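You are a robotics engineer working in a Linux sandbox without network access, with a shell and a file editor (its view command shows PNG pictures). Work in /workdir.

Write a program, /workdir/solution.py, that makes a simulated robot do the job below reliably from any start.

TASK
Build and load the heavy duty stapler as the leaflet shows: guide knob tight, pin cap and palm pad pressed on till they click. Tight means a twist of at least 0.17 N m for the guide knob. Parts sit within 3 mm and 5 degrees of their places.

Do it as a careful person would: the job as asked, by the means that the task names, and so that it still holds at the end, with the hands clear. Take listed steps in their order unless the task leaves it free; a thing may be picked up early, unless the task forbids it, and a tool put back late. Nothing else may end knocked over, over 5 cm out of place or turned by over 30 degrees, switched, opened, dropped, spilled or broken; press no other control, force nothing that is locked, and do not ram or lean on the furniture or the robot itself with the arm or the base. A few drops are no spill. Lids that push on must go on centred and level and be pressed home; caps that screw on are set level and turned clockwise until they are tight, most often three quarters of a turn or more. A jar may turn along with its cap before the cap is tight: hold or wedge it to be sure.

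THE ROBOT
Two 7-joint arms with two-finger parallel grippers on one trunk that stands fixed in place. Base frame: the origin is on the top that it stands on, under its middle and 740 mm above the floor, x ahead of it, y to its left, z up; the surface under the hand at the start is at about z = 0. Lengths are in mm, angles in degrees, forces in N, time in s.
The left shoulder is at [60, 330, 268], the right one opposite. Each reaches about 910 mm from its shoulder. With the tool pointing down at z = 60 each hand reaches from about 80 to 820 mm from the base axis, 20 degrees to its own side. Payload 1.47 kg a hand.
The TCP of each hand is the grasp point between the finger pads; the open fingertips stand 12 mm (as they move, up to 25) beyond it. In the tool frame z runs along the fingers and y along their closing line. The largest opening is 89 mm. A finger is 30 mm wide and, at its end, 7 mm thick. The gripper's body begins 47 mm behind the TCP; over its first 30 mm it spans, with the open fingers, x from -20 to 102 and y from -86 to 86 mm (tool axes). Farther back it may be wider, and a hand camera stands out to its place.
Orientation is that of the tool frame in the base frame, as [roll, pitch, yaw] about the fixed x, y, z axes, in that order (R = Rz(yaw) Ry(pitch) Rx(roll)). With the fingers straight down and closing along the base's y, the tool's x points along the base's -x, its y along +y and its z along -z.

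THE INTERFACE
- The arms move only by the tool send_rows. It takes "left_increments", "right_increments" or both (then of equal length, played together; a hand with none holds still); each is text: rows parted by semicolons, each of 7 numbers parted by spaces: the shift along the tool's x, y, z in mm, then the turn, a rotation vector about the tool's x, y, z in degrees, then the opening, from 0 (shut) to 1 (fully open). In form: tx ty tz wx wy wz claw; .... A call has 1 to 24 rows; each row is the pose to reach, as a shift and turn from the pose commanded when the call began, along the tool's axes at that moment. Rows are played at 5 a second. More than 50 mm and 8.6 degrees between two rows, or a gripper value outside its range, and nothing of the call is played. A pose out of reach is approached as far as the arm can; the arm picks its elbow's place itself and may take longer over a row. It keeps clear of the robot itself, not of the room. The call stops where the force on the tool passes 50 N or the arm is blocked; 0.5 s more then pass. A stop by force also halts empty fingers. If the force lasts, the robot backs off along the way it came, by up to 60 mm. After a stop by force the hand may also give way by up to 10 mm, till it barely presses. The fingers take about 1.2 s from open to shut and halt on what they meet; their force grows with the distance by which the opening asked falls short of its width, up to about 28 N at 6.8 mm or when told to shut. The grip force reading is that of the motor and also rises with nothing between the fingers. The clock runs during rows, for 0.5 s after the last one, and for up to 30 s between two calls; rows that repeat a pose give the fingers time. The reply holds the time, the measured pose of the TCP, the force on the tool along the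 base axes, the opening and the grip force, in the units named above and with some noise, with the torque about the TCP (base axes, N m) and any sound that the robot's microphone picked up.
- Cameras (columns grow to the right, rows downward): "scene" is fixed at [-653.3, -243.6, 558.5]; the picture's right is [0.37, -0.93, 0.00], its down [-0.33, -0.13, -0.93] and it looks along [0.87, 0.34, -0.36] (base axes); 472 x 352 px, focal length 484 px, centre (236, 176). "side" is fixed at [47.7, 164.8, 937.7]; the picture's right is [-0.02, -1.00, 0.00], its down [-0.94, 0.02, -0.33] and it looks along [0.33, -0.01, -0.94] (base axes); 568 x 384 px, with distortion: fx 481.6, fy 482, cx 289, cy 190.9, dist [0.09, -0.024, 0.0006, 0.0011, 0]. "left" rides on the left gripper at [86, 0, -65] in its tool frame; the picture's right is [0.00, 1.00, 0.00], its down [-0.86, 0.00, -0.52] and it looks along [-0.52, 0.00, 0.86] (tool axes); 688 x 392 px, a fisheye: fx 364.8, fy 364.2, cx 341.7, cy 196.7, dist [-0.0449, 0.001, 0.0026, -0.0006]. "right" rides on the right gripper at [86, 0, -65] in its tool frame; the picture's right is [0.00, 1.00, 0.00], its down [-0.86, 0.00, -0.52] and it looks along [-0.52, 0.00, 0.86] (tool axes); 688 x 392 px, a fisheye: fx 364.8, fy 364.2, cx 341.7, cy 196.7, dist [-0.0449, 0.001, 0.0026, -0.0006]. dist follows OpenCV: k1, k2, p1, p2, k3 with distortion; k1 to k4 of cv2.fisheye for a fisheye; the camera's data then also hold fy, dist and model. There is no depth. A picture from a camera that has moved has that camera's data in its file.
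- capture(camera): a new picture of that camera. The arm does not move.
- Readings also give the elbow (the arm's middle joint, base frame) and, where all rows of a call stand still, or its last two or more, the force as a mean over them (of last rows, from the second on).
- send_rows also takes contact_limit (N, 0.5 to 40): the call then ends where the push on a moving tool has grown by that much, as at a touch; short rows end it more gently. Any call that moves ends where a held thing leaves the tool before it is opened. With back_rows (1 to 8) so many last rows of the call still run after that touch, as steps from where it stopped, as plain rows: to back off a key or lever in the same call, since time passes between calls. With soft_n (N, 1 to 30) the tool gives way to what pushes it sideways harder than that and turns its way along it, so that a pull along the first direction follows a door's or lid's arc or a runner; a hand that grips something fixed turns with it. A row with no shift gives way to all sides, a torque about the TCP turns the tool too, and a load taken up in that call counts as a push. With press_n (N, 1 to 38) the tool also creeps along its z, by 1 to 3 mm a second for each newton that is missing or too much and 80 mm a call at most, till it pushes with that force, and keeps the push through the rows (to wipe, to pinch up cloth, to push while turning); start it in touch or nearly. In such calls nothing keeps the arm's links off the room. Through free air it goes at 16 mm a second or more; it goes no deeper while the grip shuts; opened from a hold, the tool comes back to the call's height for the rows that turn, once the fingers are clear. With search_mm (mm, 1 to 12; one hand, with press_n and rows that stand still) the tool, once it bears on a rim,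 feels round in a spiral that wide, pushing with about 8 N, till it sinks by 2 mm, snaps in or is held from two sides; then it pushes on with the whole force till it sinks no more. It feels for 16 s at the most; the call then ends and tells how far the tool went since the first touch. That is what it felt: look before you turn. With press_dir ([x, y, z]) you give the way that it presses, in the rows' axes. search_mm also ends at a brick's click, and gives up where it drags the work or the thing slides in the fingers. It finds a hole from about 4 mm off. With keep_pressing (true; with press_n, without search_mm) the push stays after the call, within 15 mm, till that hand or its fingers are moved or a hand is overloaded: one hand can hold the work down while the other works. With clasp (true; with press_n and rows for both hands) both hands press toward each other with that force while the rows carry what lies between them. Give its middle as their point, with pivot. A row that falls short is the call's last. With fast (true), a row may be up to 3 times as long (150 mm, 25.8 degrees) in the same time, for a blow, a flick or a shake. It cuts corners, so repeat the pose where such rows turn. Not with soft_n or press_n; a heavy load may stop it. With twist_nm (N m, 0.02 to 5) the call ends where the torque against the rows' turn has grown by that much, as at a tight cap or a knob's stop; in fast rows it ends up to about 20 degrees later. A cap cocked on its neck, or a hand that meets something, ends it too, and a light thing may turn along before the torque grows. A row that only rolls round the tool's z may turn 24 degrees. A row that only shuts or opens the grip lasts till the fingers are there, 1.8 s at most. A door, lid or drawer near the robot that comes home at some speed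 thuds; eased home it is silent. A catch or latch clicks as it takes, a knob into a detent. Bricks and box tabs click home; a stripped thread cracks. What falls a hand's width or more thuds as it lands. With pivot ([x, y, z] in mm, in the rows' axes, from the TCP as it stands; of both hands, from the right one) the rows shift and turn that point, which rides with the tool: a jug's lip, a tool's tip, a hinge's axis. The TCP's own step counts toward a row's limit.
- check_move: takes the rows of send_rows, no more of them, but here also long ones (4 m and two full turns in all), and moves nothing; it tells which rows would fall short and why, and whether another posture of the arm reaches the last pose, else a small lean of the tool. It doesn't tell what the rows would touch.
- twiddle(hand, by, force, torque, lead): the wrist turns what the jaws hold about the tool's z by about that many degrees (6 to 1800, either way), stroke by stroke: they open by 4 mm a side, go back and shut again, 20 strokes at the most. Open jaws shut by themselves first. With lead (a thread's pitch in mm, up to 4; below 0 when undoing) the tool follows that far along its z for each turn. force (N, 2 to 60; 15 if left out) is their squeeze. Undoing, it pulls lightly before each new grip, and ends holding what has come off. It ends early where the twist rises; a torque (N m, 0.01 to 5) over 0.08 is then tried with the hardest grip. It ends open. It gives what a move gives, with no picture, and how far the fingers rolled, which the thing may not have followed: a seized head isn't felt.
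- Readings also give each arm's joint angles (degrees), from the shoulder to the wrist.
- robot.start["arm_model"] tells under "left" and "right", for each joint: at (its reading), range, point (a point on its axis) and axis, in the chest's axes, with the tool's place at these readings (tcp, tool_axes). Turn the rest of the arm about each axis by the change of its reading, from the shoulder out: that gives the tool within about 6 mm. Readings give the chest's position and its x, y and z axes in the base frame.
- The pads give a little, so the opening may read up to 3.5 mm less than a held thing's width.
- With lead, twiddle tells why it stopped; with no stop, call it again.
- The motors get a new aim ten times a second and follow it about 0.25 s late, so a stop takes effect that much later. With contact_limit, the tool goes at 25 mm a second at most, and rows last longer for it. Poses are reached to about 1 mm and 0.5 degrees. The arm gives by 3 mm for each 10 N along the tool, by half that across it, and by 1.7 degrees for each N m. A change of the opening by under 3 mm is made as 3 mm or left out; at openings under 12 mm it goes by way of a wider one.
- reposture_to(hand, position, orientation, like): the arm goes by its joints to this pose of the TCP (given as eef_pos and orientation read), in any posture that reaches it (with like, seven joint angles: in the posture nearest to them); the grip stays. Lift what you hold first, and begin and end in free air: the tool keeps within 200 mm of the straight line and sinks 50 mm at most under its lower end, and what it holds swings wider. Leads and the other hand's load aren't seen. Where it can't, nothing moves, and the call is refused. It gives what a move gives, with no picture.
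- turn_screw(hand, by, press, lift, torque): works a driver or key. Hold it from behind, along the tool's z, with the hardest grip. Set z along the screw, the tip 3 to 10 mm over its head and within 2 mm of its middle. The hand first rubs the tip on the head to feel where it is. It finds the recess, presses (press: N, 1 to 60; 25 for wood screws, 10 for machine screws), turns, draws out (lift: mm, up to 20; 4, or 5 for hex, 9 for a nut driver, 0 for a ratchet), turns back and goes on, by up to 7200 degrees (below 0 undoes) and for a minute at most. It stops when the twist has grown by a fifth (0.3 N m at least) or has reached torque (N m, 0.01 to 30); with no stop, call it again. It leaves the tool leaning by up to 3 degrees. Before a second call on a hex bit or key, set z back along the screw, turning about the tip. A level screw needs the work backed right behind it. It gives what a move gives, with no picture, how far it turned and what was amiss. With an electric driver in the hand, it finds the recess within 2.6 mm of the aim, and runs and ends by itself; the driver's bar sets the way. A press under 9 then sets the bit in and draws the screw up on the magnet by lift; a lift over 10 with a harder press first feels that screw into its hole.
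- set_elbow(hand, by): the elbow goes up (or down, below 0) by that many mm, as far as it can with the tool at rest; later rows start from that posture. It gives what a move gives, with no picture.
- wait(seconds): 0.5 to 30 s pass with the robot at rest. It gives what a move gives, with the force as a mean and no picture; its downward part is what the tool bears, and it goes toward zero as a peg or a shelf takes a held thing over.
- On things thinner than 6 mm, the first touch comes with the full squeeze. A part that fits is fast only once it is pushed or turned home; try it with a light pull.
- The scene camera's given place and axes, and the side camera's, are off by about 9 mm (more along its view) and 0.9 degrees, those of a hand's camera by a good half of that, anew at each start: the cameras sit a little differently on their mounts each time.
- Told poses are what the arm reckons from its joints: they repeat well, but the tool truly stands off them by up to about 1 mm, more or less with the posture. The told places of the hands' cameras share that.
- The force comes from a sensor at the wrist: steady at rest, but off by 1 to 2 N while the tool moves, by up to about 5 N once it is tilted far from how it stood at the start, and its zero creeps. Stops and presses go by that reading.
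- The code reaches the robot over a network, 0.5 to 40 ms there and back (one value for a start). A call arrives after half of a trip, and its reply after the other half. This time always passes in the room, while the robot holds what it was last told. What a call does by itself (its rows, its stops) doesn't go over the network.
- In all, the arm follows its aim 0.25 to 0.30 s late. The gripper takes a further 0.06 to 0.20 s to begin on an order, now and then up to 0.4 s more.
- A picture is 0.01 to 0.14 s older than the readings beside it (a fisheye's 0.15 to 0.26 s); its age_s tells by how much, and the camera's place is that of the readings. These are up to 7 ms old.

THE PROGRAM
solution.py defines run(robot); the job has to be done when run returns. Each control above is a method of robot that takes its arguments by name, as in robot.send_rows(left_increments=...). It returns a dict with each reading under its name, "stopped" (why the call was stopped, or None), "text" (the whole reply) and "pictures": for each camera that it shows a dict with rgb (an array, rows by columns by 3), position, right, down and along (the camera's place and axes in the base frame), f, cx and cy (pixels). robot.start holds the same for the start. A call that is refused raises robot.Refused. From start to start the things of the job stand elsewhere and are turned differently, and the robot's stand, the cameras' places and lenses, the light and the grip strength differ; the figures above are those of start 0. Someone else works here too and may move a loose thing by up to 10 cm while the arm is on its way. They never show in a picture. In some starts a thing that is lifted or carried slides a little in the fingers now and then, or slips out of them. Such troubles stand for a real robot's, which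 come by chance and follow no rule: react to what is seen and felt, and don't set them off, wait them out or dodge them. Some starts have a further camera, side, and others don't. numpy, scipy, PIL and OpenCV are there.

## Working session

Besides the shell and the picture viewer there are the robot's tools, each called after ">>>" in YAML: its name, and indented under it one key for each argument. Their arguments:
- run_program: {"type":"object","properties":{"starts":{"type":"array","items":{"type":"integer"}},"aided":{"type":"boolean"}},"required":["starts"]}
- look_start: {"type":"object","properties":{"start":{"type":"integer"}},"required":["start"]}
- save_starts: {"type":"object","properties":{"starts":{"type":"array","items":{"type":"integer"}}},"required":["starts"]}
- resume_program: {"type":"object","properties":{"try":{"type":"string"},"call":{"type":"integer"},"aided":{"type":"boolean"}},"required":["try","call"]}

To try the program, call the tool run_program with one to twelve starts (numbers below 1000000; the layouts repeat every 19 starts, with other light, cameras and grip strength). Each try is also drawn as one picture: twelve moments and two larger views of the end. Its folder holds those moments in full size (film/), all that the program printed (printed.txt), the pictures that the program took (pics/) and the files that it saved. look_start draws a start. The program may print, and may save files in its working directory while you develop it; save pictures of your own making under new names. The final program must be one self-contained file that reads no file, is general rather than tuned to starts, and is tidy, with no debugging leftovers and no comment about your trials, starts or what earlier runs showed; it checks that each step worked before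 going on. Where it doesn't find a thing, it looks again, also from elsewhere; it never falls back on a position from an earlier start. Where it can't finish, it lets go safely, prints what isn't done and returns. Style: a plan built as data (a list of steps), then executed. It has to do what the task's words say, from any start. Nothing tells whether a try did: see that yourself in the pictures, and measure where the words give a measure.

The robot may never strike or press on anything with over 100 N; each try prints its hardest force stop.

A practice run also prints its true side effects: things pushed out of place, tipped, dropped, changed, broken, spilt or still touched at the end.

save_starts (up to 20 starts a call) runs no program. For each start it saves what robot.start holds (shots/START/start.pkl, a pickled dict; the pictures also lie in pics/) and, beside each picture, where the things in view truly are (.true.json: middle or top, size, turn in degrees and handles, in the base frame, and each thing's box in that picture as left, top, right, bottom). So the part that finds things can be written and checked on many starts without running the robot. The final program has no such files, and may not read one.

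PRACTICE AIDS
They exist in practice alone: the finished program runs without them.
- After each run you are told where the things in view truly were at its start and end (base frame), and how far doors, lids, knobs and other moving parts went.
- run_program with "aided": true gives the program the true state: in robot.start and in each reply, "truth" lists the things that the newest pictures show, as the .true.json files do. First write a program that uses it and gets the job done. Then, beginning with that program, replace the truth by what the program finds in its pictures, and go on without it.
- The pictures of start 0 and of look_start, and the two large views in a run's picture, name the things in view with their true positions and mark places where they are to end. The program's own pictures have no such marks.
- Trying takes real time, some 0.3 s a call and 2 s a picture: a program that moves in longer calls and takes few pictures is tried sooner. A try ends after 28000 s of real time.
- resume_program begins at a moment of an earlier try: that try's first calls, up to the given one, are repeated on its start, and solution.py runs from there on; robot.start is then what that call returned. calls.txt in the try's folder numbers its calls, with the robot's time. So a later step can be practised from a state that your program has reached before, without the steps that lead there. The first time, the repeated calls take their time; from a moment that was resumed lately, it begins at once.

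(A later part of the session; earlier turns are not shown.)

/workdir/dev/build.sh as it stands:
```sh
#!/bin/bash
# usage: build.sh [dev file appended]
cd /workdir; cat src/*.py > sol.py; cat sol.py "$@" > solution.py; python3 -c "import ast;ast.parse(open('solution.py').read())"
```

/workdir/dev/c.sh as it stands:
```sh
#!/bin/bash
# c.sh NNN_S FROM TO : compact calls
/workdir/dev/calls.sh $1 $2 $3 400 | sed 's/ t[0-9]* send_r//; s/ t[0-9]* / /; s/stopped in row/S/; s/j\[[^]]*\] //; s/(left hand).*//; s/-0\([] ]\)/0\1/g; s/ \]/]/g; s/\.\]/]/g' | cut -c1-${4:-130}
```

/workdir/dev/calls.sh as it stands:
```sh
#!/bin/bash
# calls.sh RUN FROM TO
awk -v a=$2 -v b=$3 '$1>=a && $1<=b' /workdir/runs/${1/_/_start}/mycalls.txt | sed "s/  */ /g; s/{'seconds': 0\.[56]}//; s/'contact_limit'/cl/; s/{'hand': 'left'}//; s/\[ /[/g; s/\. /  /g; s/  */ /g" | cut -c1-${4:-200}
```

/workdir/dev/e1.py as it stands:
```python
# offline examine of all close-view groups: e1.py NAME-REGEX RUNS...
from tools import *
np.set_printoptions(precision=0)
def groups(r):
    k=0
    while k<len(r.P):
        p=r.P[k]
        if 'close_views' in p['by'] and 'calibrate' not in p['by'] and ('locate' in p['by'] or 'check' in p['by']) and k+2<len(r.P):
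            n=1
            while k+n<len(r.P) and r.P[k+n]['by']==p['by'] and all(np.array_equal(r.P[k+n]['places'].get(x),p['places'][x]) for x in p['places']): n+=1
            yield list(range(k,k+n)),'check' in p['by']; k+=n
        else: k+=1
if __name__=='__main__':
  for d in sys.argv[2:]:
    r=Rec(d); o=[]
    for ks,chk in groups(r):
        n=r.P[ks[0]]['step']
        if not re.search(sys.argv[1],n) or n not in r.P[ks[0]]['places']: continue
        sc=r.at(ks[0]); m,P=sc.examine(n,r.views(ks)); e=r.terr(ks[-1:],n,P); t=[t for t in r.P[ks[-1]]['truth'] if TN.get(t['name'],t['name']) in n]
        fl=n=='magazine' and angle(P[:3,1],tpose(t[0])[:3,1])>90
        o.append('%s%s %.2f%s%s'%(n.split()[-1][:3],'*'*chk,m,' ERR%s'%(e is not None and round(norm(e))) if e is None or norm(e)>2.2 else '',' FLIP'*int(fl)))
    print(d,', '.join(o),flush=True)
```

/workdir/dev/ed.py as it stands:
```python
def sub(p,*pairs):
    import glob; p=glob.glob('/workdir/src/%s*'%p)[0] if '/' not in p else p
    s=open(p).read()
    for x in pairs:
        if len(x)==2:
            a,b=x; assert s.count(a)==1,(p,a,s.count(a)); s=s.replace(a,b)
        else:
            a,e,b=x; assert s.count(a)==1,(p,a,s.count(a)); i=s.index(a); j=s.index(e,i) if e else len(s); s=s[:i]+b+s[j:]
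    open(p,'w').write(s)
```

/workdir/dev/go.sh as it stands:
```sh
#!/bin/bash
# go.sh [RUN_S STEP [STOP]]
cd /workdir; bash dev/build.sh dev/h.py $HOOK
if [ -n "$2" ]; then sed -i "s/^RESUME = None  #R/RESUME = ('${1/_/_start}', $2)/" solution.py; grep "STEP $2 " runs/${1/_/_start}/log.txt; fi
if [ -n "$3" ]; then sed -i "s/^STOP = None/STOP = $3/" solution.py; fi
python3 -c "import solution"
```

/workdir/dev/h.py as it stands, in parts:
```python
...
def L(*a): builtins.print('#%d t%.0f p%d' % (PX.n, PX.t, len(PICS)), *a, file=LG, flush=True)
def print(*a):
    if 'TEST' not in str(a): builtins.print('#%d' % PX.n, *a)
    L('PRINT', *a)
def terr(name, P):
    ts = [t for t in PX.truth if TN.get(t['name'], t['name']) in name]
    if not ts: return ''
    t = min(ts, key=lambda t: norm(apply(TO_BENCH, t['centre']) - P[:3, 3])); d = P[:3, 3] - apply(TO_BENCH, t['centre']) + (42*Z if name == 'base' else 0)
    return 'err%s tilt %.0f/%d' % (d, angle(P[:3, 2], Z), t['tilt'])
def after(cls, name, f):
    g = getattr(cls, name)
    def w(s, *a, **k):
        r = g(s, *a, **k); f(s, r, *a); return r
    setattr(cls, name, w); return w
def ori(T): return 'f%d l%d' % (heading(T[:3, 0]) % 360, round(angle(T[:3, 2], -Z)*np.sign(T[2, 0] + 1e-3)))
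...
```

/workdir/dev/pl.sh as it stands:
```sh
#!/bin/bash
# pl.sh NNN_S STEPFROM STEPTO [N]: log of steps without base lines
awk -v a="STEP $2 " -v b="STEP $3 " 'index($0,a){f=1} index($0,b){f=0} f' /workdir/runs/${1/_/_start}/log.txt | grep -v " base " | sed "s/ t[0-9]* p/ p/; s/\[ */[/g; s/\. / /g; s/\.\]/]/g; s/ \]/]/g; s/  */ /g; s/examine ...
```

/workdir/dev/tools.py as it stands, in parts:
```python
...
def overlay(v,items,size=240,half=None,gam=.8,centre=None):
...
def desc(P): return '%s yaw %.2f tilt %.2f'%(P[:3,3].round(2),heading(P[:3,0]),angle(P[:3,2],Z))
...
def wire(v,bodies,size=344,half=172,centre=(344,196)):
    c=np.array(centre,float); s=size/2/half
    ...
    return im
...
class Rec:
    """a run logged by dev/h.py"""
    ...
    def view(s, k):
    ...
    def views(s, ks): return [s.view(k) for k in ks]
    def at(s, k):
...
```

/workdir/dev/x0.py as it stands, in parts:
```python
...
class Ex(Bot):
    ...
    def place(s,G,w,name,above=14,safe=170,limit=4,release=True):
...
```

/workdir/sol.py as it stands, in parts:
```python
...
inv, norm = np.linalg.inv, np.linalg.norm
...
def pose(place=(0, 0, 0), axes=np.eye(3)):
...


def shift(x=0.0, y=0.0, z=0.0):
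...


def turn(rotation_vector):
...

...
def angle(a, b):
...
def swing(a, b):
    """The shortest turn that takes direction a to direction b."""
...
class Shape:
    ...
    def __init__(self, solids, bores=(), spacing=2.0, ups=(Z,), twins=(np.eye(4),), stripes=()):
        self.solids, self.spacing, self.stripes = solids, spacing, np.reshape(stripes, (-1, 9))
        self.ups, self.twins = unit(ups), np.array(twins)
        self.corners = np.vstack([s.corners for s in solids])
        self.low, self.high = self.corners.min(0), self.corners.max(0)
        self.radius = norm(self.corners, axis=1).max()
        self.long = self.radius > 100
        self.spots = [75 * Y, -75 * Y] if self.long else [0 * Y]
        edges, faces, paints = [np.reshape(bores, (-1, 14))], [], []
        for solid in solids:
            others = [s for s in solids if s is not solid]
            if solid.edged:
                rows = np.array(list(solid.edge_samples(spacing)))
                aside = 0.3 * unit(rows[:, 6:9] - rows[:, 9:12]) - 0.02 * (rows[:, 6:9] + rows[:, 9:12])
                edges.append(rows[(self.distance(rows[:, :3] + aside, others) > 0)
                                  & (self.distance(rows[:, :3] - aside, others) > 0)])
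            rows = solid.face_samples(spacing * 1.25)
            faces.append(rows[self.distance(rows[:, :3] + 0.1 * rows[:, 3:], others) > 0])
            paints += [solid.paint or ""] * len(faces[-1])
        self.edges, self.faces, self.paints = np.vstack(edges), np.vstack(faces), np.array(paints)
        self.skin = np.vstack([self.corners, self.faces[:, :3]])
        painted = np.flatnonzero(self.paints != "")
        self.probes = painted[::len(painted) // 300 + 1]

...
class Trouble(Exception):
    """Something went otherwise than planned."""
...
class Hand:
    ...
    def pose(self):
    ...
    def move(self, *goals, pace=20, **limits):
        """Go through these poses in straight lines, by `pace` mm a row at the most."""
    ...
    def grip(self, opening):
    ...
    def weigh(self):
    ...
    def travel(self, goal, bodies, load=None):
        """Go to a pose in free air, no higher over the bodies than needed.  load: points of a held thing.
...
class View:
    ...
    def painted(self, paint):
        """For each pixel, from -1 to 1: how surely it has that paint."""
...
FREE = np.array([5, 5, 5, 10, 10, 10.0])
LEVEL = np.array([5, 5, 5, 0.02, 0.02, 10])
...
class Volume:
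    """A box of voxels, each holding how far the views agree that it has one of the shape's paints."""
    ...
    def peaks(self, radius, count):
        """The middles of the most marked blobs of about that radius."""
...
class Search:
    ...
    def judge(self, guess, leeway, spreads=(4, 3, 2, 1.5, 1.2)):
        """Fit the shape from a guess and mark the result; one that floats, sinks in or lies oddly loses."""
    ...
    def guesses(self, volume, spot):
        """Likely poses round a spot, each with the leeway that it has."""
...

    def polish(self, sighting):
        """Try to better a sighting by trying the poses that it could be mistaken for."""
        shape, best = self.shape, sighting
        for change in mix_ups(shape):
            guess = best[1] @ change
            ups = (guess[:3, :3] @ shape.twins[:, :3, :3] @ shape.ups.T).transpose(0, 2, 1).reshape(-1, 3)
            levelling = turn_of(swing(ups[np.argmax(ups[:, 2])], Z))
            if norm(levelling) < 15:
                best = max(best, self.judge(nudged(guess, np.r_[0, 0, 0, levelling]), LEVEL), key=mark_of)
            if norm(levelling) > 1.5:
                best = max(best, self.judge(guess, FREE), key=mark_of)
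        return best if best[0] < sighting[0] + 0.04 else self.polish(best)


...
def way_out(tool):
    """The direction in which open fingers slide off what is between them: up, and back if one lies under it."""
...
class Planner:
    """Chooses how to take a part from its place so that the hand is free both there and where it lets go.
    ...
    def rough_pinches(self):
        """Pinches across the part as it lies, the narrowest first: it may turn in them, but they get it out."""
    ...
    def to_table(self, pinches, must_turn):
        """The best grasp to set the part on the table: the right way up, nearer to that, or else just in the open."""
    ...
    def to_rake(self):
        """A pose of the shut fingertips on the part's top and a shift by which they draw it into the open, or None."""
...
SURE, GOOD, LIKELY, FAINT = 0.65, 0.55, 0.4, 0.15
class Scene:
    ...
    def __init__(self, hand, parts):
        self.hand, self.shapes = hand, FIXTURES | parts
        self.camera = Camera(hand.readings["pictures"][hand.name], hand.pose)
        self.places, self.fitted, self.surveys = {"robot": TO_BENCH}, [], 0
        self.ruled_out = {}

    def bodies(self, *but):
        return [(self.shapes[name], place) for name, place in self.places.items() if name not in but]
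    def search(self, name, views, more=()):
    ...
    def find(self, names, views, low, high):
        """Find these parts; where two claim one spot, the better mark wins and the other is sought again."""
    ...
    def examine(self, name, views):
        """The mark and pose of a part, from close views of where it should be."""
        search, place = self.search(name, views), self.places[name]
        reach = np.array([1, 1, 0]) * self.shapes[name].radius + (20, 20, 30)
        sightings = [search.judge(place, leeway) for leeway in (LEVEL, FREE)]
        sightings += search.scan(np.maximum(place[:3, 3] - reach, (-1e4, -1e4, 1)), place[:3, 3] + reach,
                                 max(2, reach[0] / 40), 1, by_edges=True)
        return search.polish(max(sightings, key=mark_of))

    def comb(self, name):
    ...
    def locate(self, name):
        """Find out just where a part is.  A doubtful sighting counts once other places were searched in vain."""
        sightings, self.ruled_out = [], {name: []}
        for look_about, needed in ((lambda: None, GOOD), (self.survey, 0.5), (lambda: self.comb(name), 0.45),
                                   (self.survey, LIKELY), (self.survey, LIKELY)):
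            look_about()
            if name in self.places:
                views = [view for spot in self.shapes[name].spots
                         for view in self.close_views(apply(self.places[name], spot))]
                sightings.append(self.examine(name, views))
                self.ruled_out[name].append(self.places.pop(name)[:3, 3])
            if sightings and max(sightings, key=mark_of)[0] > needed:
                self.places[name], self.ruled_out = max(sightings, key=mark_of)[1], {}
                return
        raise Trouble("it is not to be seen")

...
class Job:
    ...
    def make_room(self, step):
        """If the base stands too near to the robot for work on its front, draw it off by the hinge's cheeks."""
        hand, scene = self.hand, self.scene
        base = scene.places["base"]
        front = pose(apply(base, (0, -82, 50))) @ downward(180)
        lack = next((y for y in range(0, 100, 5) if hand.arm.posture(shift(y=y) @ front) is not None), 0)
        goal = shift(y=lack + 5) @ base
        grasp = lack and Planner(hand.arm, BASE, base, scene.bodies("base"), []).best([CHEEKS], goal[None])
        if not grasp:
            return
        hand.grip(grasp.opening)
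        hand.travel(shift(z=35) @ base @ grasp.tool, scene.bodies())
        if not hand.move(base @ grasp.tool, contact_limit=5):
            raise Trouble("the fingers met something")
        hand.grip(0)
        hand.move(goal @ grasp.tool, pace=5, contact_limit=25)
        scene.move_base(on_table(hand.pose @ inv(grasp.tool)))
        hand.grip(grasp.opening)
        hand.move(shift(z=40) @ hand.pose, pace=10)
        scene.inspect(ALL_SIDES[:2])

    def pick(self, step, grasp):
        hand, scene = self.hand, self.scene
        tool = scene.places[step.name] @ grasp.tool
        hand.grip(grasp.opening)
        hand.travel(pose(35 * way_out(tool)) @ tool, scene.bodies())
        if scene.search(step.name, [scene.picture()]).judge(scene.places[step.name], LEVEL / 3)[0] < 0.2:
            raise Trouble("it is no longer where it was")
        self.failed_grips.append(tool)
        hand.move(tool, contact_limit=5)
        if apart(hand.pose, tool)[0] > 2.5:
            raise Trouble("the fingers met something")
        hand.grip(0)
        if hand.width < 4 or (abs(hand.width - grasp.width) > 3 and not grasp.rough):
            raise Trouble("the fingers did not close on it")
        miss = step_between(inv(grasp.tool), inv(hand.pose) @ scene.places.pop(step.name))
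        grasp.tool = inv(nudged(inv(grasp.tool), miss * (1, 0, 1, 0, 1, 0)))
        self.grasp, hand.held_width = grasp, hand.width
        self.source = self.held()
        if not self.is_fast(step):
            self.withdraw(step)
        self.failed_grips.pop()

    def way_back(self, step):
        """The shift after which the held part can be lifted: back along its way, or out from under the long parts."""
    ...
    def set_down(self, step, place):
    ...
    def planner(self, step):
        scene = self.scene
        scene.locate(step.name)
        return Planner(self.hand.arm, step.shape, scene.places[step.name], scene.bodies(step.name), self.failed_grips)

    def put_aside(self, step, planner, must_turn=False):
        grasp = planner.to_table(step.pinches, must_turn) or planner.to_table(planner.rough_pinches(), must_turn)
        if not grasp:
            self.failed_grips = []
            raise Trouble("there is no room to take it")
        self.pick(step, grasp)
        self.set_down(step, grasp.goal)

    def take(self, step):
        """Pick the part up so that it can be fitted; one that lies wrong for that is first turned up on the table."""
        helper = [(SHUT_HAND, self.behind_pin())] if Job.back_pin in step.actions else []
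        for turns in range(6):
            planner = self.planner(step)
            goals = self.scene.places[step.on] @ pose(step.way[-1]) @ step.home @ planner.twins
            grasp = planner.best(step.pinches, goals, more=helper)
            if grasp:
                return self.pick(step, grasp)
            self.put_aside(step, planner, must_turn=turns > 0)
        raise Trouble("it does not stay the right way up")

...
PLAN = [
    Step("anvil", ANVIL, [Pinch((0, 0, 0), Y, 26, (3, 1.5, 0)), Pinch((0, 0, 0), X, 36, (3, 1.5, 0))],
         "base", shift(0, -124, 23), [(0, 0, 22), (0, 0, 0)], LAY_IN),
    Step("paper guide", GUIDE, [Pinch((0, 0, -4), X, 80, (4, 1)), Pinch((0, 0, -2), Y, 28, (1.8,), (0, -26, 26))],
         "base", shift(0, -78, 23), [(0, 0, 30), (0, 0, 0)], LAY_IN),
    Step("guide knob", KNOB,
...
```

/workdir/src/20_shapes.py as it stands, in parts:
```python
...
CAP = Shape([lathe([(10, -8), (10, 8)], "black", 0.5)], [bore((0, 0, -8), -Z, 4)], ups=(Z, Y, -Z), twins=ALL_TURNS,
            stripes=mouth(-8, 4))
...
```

```bash
cd /workdir/dev && python3 - <<'E'
from ed import sub
sub('60',
('''        self.ruled_out = {}

''','''        self.ruled_out, self.tried = {}, []

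'''),
('''        """Find out just where a part is.  A doubtful sighting counts once other places were searched in vain."""
''','''        """Find out just where a part is.  A doubtful sighting counts once other places were searched in vain.

        Each vain try to take the part from a spot makes a sighting there more doubtful.
        """
'''),
('''                sightings.append(self.examine(name, views))
''','''                mark, place = self.examine(name, views)
                tries = sum(norm(place[:3, 3] - spot) < 15 for spot in self.tried)
                sightings.append((LIKELY + (mark - LIKELY) * 0.6 ** tries, place))
'''))
sub('70',
('''        hand.grip(grasp.opening)
        hand.travel(pose(35 * way_out(tool)) @ tool, scene.bodies())
''','''        self.failed_grips.append(tool)
        hand.grip(grasp.opening)
        hand.travel(pose(35 * way_out(tool)) @ tool, scene.bodies())
'''),
('''        self.failed_grips.append(tool)
        hand.move(tool, contact_limit=5)
''','''        hand.move(tool, contact_limit=5)
'''),
('''        self.failed_grips.pop()
''','''        self.failed_grips.pop()
        scene.tried = []
'''),
('''        scene.locate(step.name)
        return Planner(''','''        scene.locate(step.name)
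        scene.tried.append(scene.places[step.name][:3, 3])
        return Planner('''),
('''    def put_aside(self''','''    def take(self''','''    def rake(self, step, tool, pull):
        """Draw a part that the fingers cannot get round into the open, under the shut fingertips."""
        hand, scene = self.hand, self.scene
        hand.grip(0)
        hand.travel(pose(35 * way_out(tool)) @ tool, scene.bodies())
        if not hand.move(tool, contact_limit=5):
            raise Trouble("the fingers met something")
        hand.weigh()
        hand.move(shift(z=-8) @ tool, pace=2, contact_limit=3)
        hand.move(pose(pull - 2 * Z) @ hand.pose, pace=4, contact_limit=12)
        hand.move(pose(40 * way_out(tool)) @ hand.pose, pace=10)
        scene.places[step.name] = pose(0.7 * pull) @ scene.places[step.name]

    def put_aside(self, step, planner, must_turn=False):
        grasp = planner.to_table(step.pinches, must_turn) or planner.to_table(planner.rough_pinches(), must_turn)
        if grasp:
            self.pick(step, grasp)
            return self.set_down(step, grasp.goal)
        self.failed_grips.clear()
        stroke = not step.shape.long and planner.to_rake()
        if not stroke:
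            raise Trouble("there is no room to take it")
        self.rake(step, *stroke)

'''))
E
cd .. && bash dev/build.sh && dev/pl.sh 046_4500 10 11 14; dev/py <<'E'
R=Rec('046_4500')
ks=R.find('pin cap','locate'); print(ks[:40])
k=[j for j in ks if 'close_views' in R.P[j]['by']][-1]
sc=R.at(k); P=sc.places['pin cap']; print(desc(inv(sc.places['base'])@P))
pl=Planner(R.hand.arm,CAP,P,sc.bodies('pin cap'),[])
t=time.time(); r=pl.to_rake(); print(time.time()-t, r and (desc(r[0]),r[1]@sc.places['base'][:3,:3]))
cv2.imwrite('/tmp/a.png',np.hstack([wire(R.view(j),[(CAP,P)],size=392,half=196) for j in (k-2,k-1,k)])[...,::-1])
E
```

```text
#1100 p162 STEP 10 pin cap
#1115 p165 ex pin cap 1.12 [71 77 0] [-447.6 156.6 15.5] err[-0 0.3 -0.5] 
#1115 p165 grasp c47 w20/34 f91 l40>f171 l-51
#1129 p166 PRINT pin cap: TEST drop at [-48.3 143.4 103.5] w0
#1160 p173 survey missing []
#1177 p176 ex pin cap 0.55 [24 79 17] [-291.3 292.8 8.3] err[0 0.1 -1.7] tilt 0/88 
#1233 p188 ex hinge pin 0.70 [48 7 2] [-332.1 264.9 67.9] err[0.3 0.4 -0.1] tilt 90/90 HOME [0.6 -0 -0.3] 0.2
#1251 p191 ex pin cap 0.59 [28 77 16] [-291.3 292.6 8.1] err[0 -0.1 -1.9] tilt 0/88 
#1251 p191 grasp None
#1251 p191 grasp None
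#1251 p191 grasp None
#1251 p191 PRINT pin cap: there is no room to take it
#1280 p198 survey missing []
#1296 p201 ex pin cap 0.97 [69 75 20] [-290.9 292.5 10] err[0.4 -0.2 -0] tilt 90/88 
[162, 163, 164, 166, 167, 168, 169, 170, 171, 172, 173, 174, 175, 188, 189, 190, 198, 199, 200, 213, 214, 215, 216, 217, 218, 231, 232, 233, 242, 243, 244, 257, 258, 259, 260, 261, 262, 275, 276, 277]
[ 44.76 143.53   9.23] yaw 150.34 tilt 90.00
0.3894484043121338 ('[-280.97  288.64   44.66] yaw -105.00 tilt 135.00', array([39.13,  8.29,  0.  ]))
```

View /tmp/a.png

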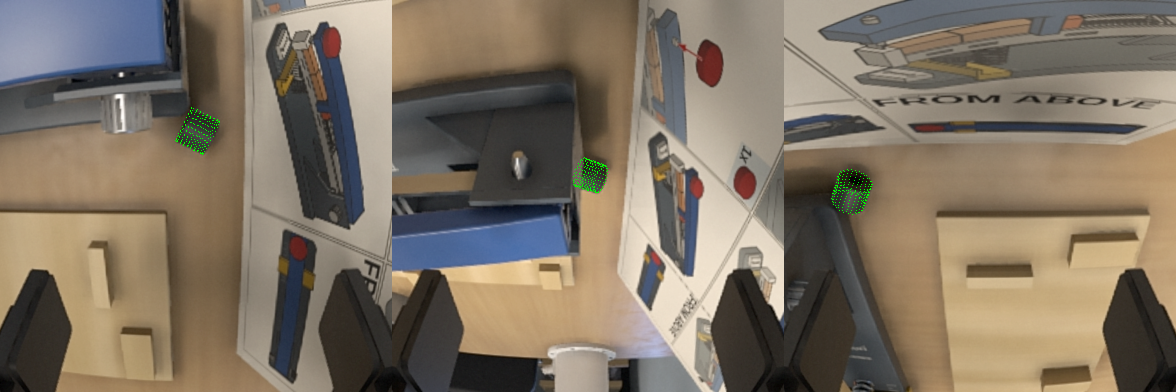

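```bash
cd /workdir && rm -rf runs/04[45]*/pics runs/046*/pics; for r in 4467 4564 4853 4931 5650 6408 8059 9202; do rm -f runs/046_start$r/chunk_* runs/046_start$r/state_*; done; du -sh runs; dev/go.sh 046_4500 10; sed -n '1250,1253p' runs/046_start4500/calls.txt | cut -c1-150
```

```text
2.0G	runs
#1100 t1702 p162 STEP 10 pin cap
1250 1921.4 s wait
1251 1921.5 s capture
1252 1952.3 s send_rows
1253 1953.9 s send_rows
```

>>> resume_program:
  try: "046_start4500"
  call: 1251
  aided: true

```text
start 4500: the program ran to its end; ended at 2376 s after 295 calls; force stops 0; side effects: none; picture: runs/047_start4500/film.png
truly, at the start (base frame, mm): stapler base middle [336.0, 128.0, 42.0], turned -132.0 degrees; anvil middle [458.0, 500.0, 5.0], turned -26.0 degrees; paper guide middle [550.0, 257.0, 23.0], turned -131.0 degrees; return spring middle [437.0, 319.0, 26.0], turned 57.0 degrees; staple magazine middle [243.0, 51.0, 30.0], turned -135.0 degrees; copper staple strip middle [466.0, 275.0, 18.0], turned 155.0 degrees; copper staple strip middle [526.0, 292.0, 18.0], turned -37.0 degrees; sprung pusher middle [469.0, 376.0, 19.0], turned 149.0 degrees; stapler lever middle [196.0, 9.0, 48.0], turned -135.0 degrees; hinge pin middle [372.0, 306.0, 24.0], turned -41.0 degrees; guide knob middle [467.0, 160.0, 20.0], turned -131.0 degrees; pin cap middle [422.0, 199.0, 16.0], turned -131.0 degrees; palm pad middle [380.0, 237.0, 16.0], turned -131.0 degrees; stapler leaflet middle [542.0, -44.0, 133.0], turned -135.0 degrees; small parts board middle [451.0, 276.0, 13.0], turned -131.0 degrees; long parts board middle [223.0, 32.0, 13.0], turned -135.0 degrees
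truly, at the end (base frame, mm): stapler base middle [336.0, 128.0, 42.0], turned -132.0 degrees; anvil middle [244.0, 211.0, 23.0], turned 48.0 degrees; paper guide middle [278.0, 180.0, 23.0], turned -132.0 degrees; return spring middle [298.0, 163.0, 36.0], turned 11.0 degrees; staple magazine middle [336.0, 128.0, 64.0], turned -132.0 degrees; copper staple strip middle [297.0, 164.0, 67.0], turned 48.0 degrees; copper staple strip middle [263.0, 194.0, 67.0], turned -132.0 degrees; sprung pusher middle [341.0, 124.0, 67.0], turned -131.0 degrees; stapler lever middle [334.0, 130.0, 89.0], turned -132.0 degrees; hinge pin middle [422.0, 48.0, 68.0], turned 138.0 degrees; guide knob middle [278.0, 181.0, 35.0], turned -142.0 degrees; pin cap middle [444.0, 73.0, 68.0], turned -42.0 degrees; palm pad middle [247.0, 208.0, 121.0], turned -126.0 degrees; long parts board middle [223.0, 32.0, 13.0], turned -135.0 degrees; small parts board middle [457.0, 284.0, 13.0], turned -131.0 degrees; stapler leaflet middle [542.0, -44.0, 133.0], turned -135.0 degrees
#1395 ALL DONE
#1395 t2376 pics 42 real 599 cpu 75
```

```bash
cd /workdir; dev/pl.sh 047_4500 10 11 40; grep -n "contact_limit': 12" runs/047_start4500/mycalls.txt | head
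```

```text
#1100 p0 STEP 10 pin cap
#1115 p3 ex pin cap -0.30 [7 -0 0] [-400.6 195 55.7] err[-109.3 -97.8 45.7] tilt 0/88 
#1143 p10 survey missing []
#1160 p13 ex pin cap 0.57 [26 77 16] [-291.2 292.5 9] err[0.2 -0.2 -1] tilt 0/88 
#1160 p13 grasp None
#1160 p13 grasp None
#1160 p13 grasp c83 w20/27 f175 l10>f113 l10
#1193 p17 ex pin cap 0.99 [59 90 8] [-720.1 -48.3 9.8] err[0.5 0.5 -0.2] tilt 90/88 
#1193 p17 grasp c7 w20/34 f199 l6>f183 l10
#1210 p19 load slid 0.8 err[0.8 0.8 0.9] tilt 90/88 w20.0
#1212 p19 adv at [-0.3 -0.2 0.5]
#1213 p19 adv at [1.5 -0.2 0.2]
#1236 p19 heard snap
```

```bash
cd /workdir && cat > dev/norough.py <<'E'
def hook(job):
    """practice only: no rough pinches, to try the rake"""
    Planner.rough_pinches = lambda s: []
    after(Planner, 'to_rake', lambda s, r: L('rake', r and (r[0][:3, 3], ori(r[0]), r[1])))
E
HOOK=dev/norough.py dev/go.sh 046_4500 10 11
```

```text
#1100 t1702 p162 STEP 10 pin cap
```

>>> resume_program:
  try: "046_start4500"
  call: 1251
  aided: true

```text
start 4500: the program ran to its end; ended at 2888 s after 624 calls; force stops 0; side effects: none; picture: runs/048_start4500/film.png
truly, at the start (base frame, mm): stapler base middle [336.0, 128.0, 42.0], turned -132.0 degrees; anvil middle [458.0, 500.0, 5.0], turned -26.0 degrees; paper guide middle [550.0, 257.0, 23.0], turned -131.0 degrees; return spring middle [437.0, 319.0, 26.0], turned 57.0 degrees; staple magazine middle [243.0, 51.0, 30.0], turned -135.0 degrees; copper staple strip middle [466.0, 275.0, 18.0], turned 155.0 degrees; copper staple strip middle [526.0, 292.0, 18.0], turned -37.0 degrees; sprung pusher middle [469.0, 376.0, 19.0], turned 149.0 degrees; stapler lever middle [196.0, 9.0, 48.0], turned -135.0 degrees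; hinge pin middle [372.0, 306.0, 24.0], turned -41.0 degrees; guide knob middle [467.0, 160.0, 20.0], turned -131.0 degrees; pin cap middle [422.0, 199.0, 16.0], turned -131.0 degrees; palm pad middle [380.0, 237.0, 16.0], turned -131.0 degrees; stapler leaflet middle [542.0, -44.0, 133.0], turned -135.0 degrees; small parts board middle [451.0, 276.0, 13.0], turned -131.0 degrees; long parts board middle [223.0, 32.0, 13.0], turned -135.0 degrees
truly, at the end (base frame, mm): stapler base middle [336.0, 128.0, 42.0], turned -132.0 degrees; anvil middle [244.0, 211.0, 23.0], turned 48.0 degrees; paper guide middle [278.0, 180.0, 23.0], turned -132.0 degrees; return spring middle [298.0, 162.0, 36.0], turned 11.0 degrees; staple magazine middle [336.0, 128.0, 64.0], turned -132.0 degrees; copper staple strip middle [297.0, 163.0, 67.0], turned 48.0 degrees; copper staple strip middle [263.0, 194.0, 67.0], turned -132.0 degrees; sprung pusher middle [341.0, 124.0, 67.0], turned -131.0 degrees; stapler lever middle [334.0, 130.0, 89.0], turned -132.0 degrees; hinge pin middle [422.0, 48.0, 68.0], turned 138.0 degrees; guide knob middle [278.0, 181.0, 35.0], turned -142.0 degrees; pin cap middle [445.0, 73.0, 68.0], turned 138.0 degrees; palm pad middle [386.0, 244.0, 16.0], turned -131.0 degrees; stapler leaflet middle [542.0, -44.0, 133.0], turned -135.0 degrees; long parts board middle [223.0, 32.0, 13.0], turned -135.0 degrees; small parts board middle [457.0, 284.0, 13.0], turned -131.0 degrees
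#1272 pin cap: the fingers did not close on it
#1467 pin cap: there is no room to take it
#1724 ALL DONE
#1724 t2888 pics 105 real 1201 cpu 181
```

```bash
cd /workdir && dev/pl.sh 048_4500 10 11 60; n=$(grep "contact_limit': 12" runs/048_start4500/mycalls.txt | head -1 | cut -d' ' -f1); dev/c.sh 048_4500 $((n-5)) $((n+2))
```

```text
#1100 p0 STEP 10 pin cap
#1115 p3 ex pin cap -0.38 [8 -93 0] [-472.9 117.3 18.4] err[-181.6 -175.5 8.4] tilt 90/88 
#1143 p10 survey missing []
#1159 p13 ex pin cap 1.00 [70 75 18] [-291 292.7 9.6] err[0.3 -0.1 -0.4] tilt 90/88 
#1159 p13 grasp None
#1159 p13 grasp None
#1159 p13 grasp None
#1159 p13 rake (array([-280.4, 293.3, 44.8]), 'f270 l45', array([40., 0., 0]))
#1185 p16 ex pin cap 1.06 [73 72 8] [-283.4 290.4 10.2] err[0.9 0.5 0.2] tilt 90/88 
#1185 p16 grasp None
#1185 p16 grasp None
#1185 p16 grasp None
#1185 p16 rake (array([-284.3, 290.4, 48.2]), 'f45 l15', array([38.6, 10.4, 0]))
#1211 p19 ex pin cap 0.79 [49 73 9] [-267.1 287.8 9.6] err[0.2 0.7 -0.4] tilt 90/88 
#1211 p19 grasp None
#1211 p19 grasp None
#1211 p19 grasp None
#1211 p19 rake (array([-267.6, 287.7, 46.6]), 'f15 l0', array([38.6, 10.4, 0]))
#1237 p22 ex pin cap 1.21 [83 81 3] [-261.1 286.3 10.2] err[0.5 0.6 0.2] tilt 90/90 
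#1237 p22 grasp None
#1237 p22 grasp None
#1237 p22 grasp None
#1237 p22 rake (array([-260.5, 286.7, 47.2]), 'f15 l0', array([38.6, 10.4, 0]))
#1263 p25 ex pin cap 0.59 [27 83 10] [-242.7 285.6 6.1] err[0.6 -1.5 -3.9] tilt 180/86 
#1263 p25 grasp None
#1263 p25 grasp c216 w20/34 f127 l50>f135 l-28
#1272 p26 PRINT pin cap: the fingers did not close on it
#1290 p29 ex pin cap 0.55 [23 83 9] [-242.2 285.4 6.1] err[1 -1.7 -3.9] tilt 180/88 
#1318 p36 survey missing ['pin cap']
#1374 p48 comb [-329 147.4 26.3]
#1392 p51 ex pin cap 0.67 [42 0 0] [-331 147.9 28] err[-87.8 -139.2 18] tilt 180/88 
#1467 p66 ex pin cap 0.76 [48 0 0] [-330.2 148.3 27.7] err[-87 -138.8 17.7] tilt 180/88 
#1467 p66 grasp None
#1467 p66 grasp None
#1467 p66 grasp None
#1467 p66 rake None
#1467 p66 PRINT pin cap: there is no room to take it
#1500 p74 survey missing []
#1514 p77 ex pin cap 1.08 [71 86 8] [-242.8 286.8 10.2] err[0.5 -0.3 0.2] tilt 90/88 
#1585 p92 ex pin cap 1.03 [65 87 8] [-242.9 286.9 10] err[0.3 -0.2 -0] tilt 90/88 
#1585 p92 grasp None
#1585 p92 grasp c195 w20/27 f85 l31>f135 l30
#1618 p96 ex pin cap 1.22 [82 91 7] [-719.7 -48.2 9.7] err[-0.6 0.6 -0.3] tilt 90/88 
#1618 p96 grasp None
#1618 p96 grasp c141 w20/34 f151 l61>f134 l-30
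#1651 p100 ex pin cap 1.11 [69 82 2] [-720.3 -49.1 7.8] err[-0.5 0.4 -0.2] 
#1651 p100 grasp c46 w20/34 f134 l40>f171 l-51
#1672 p102 load slid 0.3 err[0.6 -0.1 -0.2] tilt 90/90 w20.0
#1674 p102 adv at [0.3 0.7 -0.1]
#1675 p102 adv at [2.4 -0.6 0.4]
#1696 p102 heard snap
#1724 p105 PRINT ALL DONE
#1724 p105 PRINT t2888 pics 105 real 1201
1163 wait [-255.6 293.5 140] f[0 0.3 0.3] t[-9 4 2] w0.0 
1164 [-255.5 292.9 69.4] f[0.1 0.6 0] t[-13 5 6] w0.0 
1165 {cl: 5} [-280.4 293.3 45.1] f[0.1 0.3 0.4] t[-10 3 3] w0.0 
1166 wait [-280.4 293.3 45.1] f[0.1 0.3 0.5] t[-10 1 4] w0.0 
1167 {cl: 3} [-280.4 293.3 40.7] f[0.1 0.6 1.1] t[-12 4 6] w0.0 S 5 
1168 {cl: 12} [-240.6 293.7 38.5] f[0.1 0.5 0.4] t[-13 4 5] w0.0 
1169 [-212.4 293.3 66.9] f[0 0.3 0.2] t[-11 6 3] w0.0 
1170 [-212.8 293.5 120.4] f[0 0.2 0.6] t[-11 4 3] w0.0 
```

```bash
cd /workdir && cat dev/e10.py; ls runs/*/chunk_0000.pkl | cut -d/ -f2 | tr '\n' ' '; dev/py <<'E'
R=Rec('048_4500')
for k in (24,28):
    sc=R.at(k); V=R.views(range(k-2,k+1)); s=sc.search('pin cap',V); place=sc.places['pin cap']
    reach=np.array([1,1,0])*CAP.radius+(20,20,30)
    vol=Volume(CAP,s.views,np.maximum(place[:3,3]-reach,(-1e4,-1e4,1)),place[:3,3]+reach,2,True)
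    sp=vol.peaks(CAP.radius,1)[0]; print(k,sp, place[:3,3]-R.terr(k,'pin cap',place))
    for P,lw in s.guesses(vol,sp):
        m,Q=s.judge(P,lw); print('  ',P[:3,3].round(1),P[:3,2].round(2),lw is FREE,'->',round(m,2),Q[:3,3].round(1),Q[:3,2].round(2))
m,P=sc.examine('pin cap',V)
cv2.imwrite('/tmp/a.png',np.hstack([overlay(v,[(CAP,P)],size=300,half=50) for v in V]+[cv2.resize(np.dstack([np.uint8((v.painted('black')+1)*127)]*3),(526,300)) for v in V[:1]])[...,::-1])
E
```

```text
# regression of examine on logged close views, only where the part truly is near the expected place: e10.py RUN
from tools import *
from e1 import groups
d=sys.argv[1]; r=Rec(d); o=[]; ms=[]
for ks,chk in groups(r):
    n=r.P[ks[0]]['step']
    if n not in r.P[ks[0]]['places'] or len(ks)>6: continue
    e=r.terr(ks[-1:],n,r.P[ks[0]]['places'][n]); near=e is not None and norm(e)<12
    sc=r.at(ks[0]); m,P=sc.examine(n,r.views(ks)); e=r.terr(ks[-1:],n,P); e=99 if e is None else norm(e)
    if near: ms.append(m)
    if (near and (m<.56 or e>2.2)) or (not near and m>.4 and e>2.2): o.append('p%d %s%s %.2f e%.0f%s'%(ks[0],n.split()[-1][:3],'*'*chk,m,e,'' if near else ' FALSE'))
print(d,len(ms),'med %.2f'%np.median(ms),', '.join(o),flush=True)
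044_start3992 045_start106143 045_start147192 045_start17934 045_start31077 045_start325022 045_start342703 045_start425972 045_start524268 045_start607179 045_start611859 045_start94254 046_start4500 046_start4707 046_start7287 046_start9418 047_start4500 048_start4500 24 [-242.91  290.69   15.  ] [-243.24  287.09   10.  ]
   [-242.3  287.7    8. ] [-0. -0.  1.] False -> 0.47 [-242.4  287.8    9. ] [-0. -0.  1.]
   [-242.2  287.4   10. ] [0.99 0.13 0.  ] False -> 0.42 [-242.3  288.1   10.2] [ 0.98  0.18 -0.  ]
   [-242.2  287.7   10. ] [-0.92 -0.39  0.  ] False -> 0.5 [-242.4  287.7    9.8] [-0.95 -0.31  0.  ]
   [-242.   287.7    8. ] [-0. -0. -1.] False -> 0.53 [-242.3  287.9    9. ] [ 0. -0. -1.]
   [-241.9  287.6    6.9] [-0. -0.  1.] False -> 0.49 [-242.4  288.2    7.7] [-0. -0.  1.]
   [-242.3  287.7    8.4] [ 0.99  0.14 -0.06] True -> 0.3 [-242.9  287.9    9.2] [ 0.98  0.06 -0.2 ]
   [-241.8  287.4    8.3] [-0.02  1.   -0.1 ] True -> 0.39 [-242.7  287.7   10. ] [ 0.    1.   -0.07]
   [-241.   288.8    8.4] [-0.99 -0.11  0.03] True -> 0.36 [-241.5  288.9    9.8] [-1.   -0.03  0.01]
   [-241.7  287.2    8. ] [ 0.23 -0.03 -0.97] True -> 0.48 [-240.9  287.5    9.1] [ 0.24 -0.06 -0.97]
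28 [-243.49  288.81   17.  ] [-243.24  287.09   10.  ]
   [-242.5  286.1    8. ] [-0. -0.  1.] False -> 0.5 [-242.9  285.6    7.9] [-0. -0.  1.]
   [-242.4  286.2   10. ] [0.95 0.3  0.  ] False -> 0.47 [-242.5  287.     9.9] [ 0.96  0.26 -0.  ]
   [-242.4  286.4   10. ] [-0.04  1.    0.  ] False -> 0.48 [-242.7  287.1    9.9] [-0.01  1.   -0.  ]
   [-242.5  287.4    8. ] [ 0. -0. -1.] False -> 0.51 [-242.6  287.6    7.6] [ 0. -0. -1.]
   [-242.5  287.     6.2] [-0.  0.  1.] False -> 0.51 [-242.7  287.3    5.6] [-0.  0.  1.]
   [-242.5  286.1    9.9] [ 0. -0.  1.] False -> 0.49 [-242.6  286.5    9.7] [ 0. -0.  1.]
   [-241.8  286.2    8.1] [-0.36  0.93 -0.02] True -> 0.43 [-242.7  286.9    9.9] [-0.03  1.   -0.04]
   [-241.8  286.7    8. ] [-0.99 -0.11 -0.03] True -> 0.38 [-241.8  287.2    8.9] [-1.   -0.05 -0.02]
   [-242.2  286.8    8. ] [0.97 0.23 0.03] True -> 0.43 [-242.   287.     8.3] [0.96 0.26 0.11]
   [-241.8  287.4    8.4] [-0.25 -0.02 -0.97] True -> 0.47 [-241.7  287.1    8.9] [-0.18 -0.02 -0.98]
```

View /tmp/a.png

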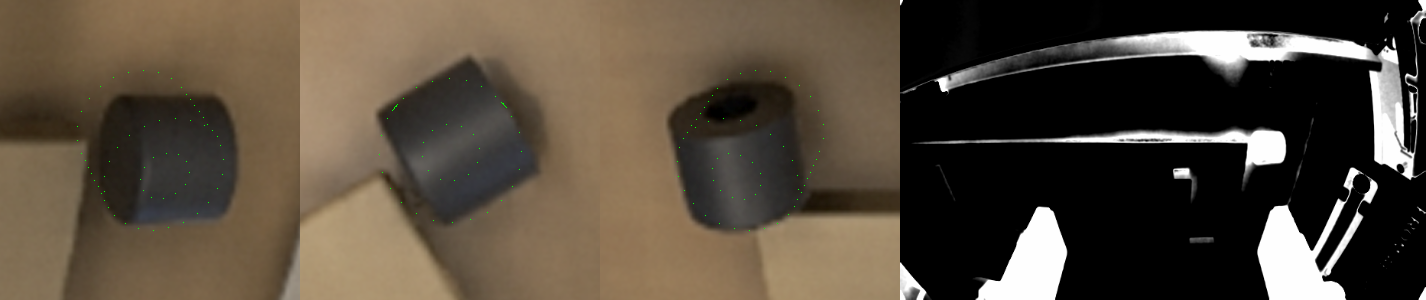

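```bash
cd /workdir/dev && cp /workdir/sol.py /tmp/sol_before.py && python3 - <<'E'
from ed import sub
sub('45',
('''    def polish(self, sighting):
''','''    def every_way_round(self, spot):
        """Sightings at a spot for each way to lie and each heading: a squat shape's blob tells little of these."""
        return [self.judge(pose(spot) @ turn(a * Z) @ swing(up, Z), LEVEL)
                for up in self.shape.ups for a in range(0, 360, 360 if abs(up[2]) == 1 else 20)]

    def polish(self, sighting):
'''))
sub('20',('''        self.long = self.radius > 100
''','''        self.long, self.squat = self.radius > 100, np.ptp(self.high - self.low) < 5
'''))
sub('60',('''        return search.polish(max(sightings, key=mark_of))
''','''        if self.shapes[name].squat:
            sightings += search.every_way_round(max(sightings, key=mark_of)[1][:3, 3])
        return search.polish(max(sightings, key=mark_of))
'''))
E
cd .. && bash dev/build.sh && cat > dev/e11.py <<'E'
from tools import *
from e1 import groups
for d in sys.argv[1:]:
    r=Rec(d); o=[]
    for ks,chk in groups(r):
        n=r.P[ks[0]]['step']
        if n not in ('pin cap','guide knob') or n not in r.P[ks[0]]['places'] or len(ks)>6 or chk: continue
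        sc=r.at(ks[0]); m,P=sc.examine(n,r.views(ks)); e=r.terr(ks[-1:],n,P); e=99 if e is None else norm(e)
        o.append('p%d %s %.2f e%.0f t%.0f'%(ks[0],n[-3:],m,e,angle(P[:3,2],Z)))
    print(d,', '.join(o),flush=True)
E
cd dev; export OMP_NUM_THREADS=1 OPENBLAS_NUM_THREADS=1; (python3 e11.py 048_4500 047_4500 &  python3 e11.py 046_4500 046_9418; wait); python3 -c "
import sys; sys.path.insert(0,'/workdir'); from sol import *; print([s.name for s in PLAN if s.shape.squat])"
```

```text
048_4500 p0 cap -0.38 e252 t0, p10 cap 1.00 e1 t90, p13 cap 1.06 e1 t90, p16 cap 0.79 e1 t90, p19 cap 1.20 e1 t90, p22 cap 1.06 e1 t86, p26 cap 1.11 e1 t90, p48 cap 0.68 e166 t180, p63 cap 0.82 e164 t180, p74 cap 1.07 e1 t90, p89 cap 1.02 e0 t90, p93 cap 1.22 e1 t90, p97 cap 1.12 e1 t0
046_4500 p42 nob 0.91 e1 t0, p162 cap 1.12 e1 t0, p173 cap 1.00 e1 t90, p188 cap 1.03 e1 t90, p198 cap 0.97 e0 t90, p213 cap 0.97 e1 t90, p216 cap 0.99 e0 t90, p231 cap 0.94 e1 t90, p242 cap 0.98 e1 t90, p257 cap 0.96 e1 t90, p260 cap 0.91 e1 t90, p275 cap 0.99 e1 t90, p285 cap 0.99 e1 t90, p300 cap 1.02 e0 t90
047_4500 p0 cap -0.03 e154 t90, p10 cap 0.98 e0 t90, p14 cap 0.99 e1 t90
046_9418 p182 nob 0.88 e1 t0, p186 nob -0.37 e117 t0, p197 nob 0.84 e1 t0, p212 nob 0.85 e1 t0, p458 cap 1.02 e1 t0
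['guide knob', 'pin cap']
```

```bash
cd /workdir && cat > dev/final.sh <<'E'
#!/bin/bash
# the final build: no harness, no DEV lines, two blank lines round section heads
cd /workdir; cat src/*.py > sol.py
python3 - <<'P'
import re
s=''.join(l for l in open('sol.py') if '# DEV' not in l)
s=re.sub(r'\n{4,}','\n\n\n',s); s=re.sub(r'\n+(# -{20,})',r'\n\n\n\1',s)
open('solution.py','w').write(s.rstrip('\n')+'\n')
P
python3 -c "import solution"; awk 'length>120' solution.py; wc -l solution.py; md5sum solution.py
E
chmod +x dev/final.sh; dev/final.sh; python3 -m pyflakes solution.py 2>&1 | head; python3 -m pycodestyle --max-line-length=120 solution.py 2>&1 | head -5
grep -n "#" solution.py | grep -v -- "-----" ; grep -n -i "open(\|pickle\|truth\|trial\|debug" solution.py
python3 - <<'E'
import ast,re,collections
src=open('/workdir/solution.py').read(); t=ast.parse(src)
names=[n.name for n in ast.walk(t) if isinstance(n,(ast.FunctionDef,ast.ClassDef))]+[x.id for n in t.body if isinstance(n,ast.Assign) for g in n.targets for x in ast.walk(g) if isinstance(x,ast.Name)]
print('unused:',[n for n in names if len(re.findall(r'\b%s\b'%n,src))<2])
import random; random.seed(49)
print([19*random.randint(600,50000)+l for l in (3,4,5,6,7,10,13,16,0,2,8,12)])
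E
rm -rf runs/04[78]*/pics; for r in runs/045_* runs/044_*; do rm -f $r/state_*; done; du -sh runs; cp -r src dev/src_049
```

```text
1946 solution.py
58294f64feef15b63ee7d35e739a24e1  solution.py
python3.13: No module named pyflakes
python3.13: No module named pycodestyle
100:# All poses are kept in the bench's axes: x along the leaflet to its right, y toward it, z up.
617:# A pixel has a paint as far as each weighted sum of its tones, less the table's, has gone from one bound to the other.
1091:# Spots of the table over which the hand can lean far: one well away from the edge, and one with room for long parts.
1261:# Places of the camera from which it takes in the whole bench, each with the tool's facing and lean.
1265:# Places of the camera as seen from a thing that it looks at, each with the tool's lean.
1269:# Spots of the base, each with the facing for close views of it.
959:            steps, trials = chance.normal(size=(len(places), 6)) * strides * scale, places.copy()
960:            trials[:, :3, 3] += steps[:, :3]
961:            trials[:, :3, :3] = Rotation.from_rotvec(steps[:, 3:], degrees=True).as_matrix() @ places[:, :3, :3]
962:            new = self.values(trials)
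963:            places, values = np.where((new > values)[:, None, None], trials, places), np.maximum(new, values)
unused: ['run']
[94680, 440158, 525963, 149004, 414207, 947920, 701683, 648049, 73245, 857947, 67192, 927782]
2.0G	runs
```

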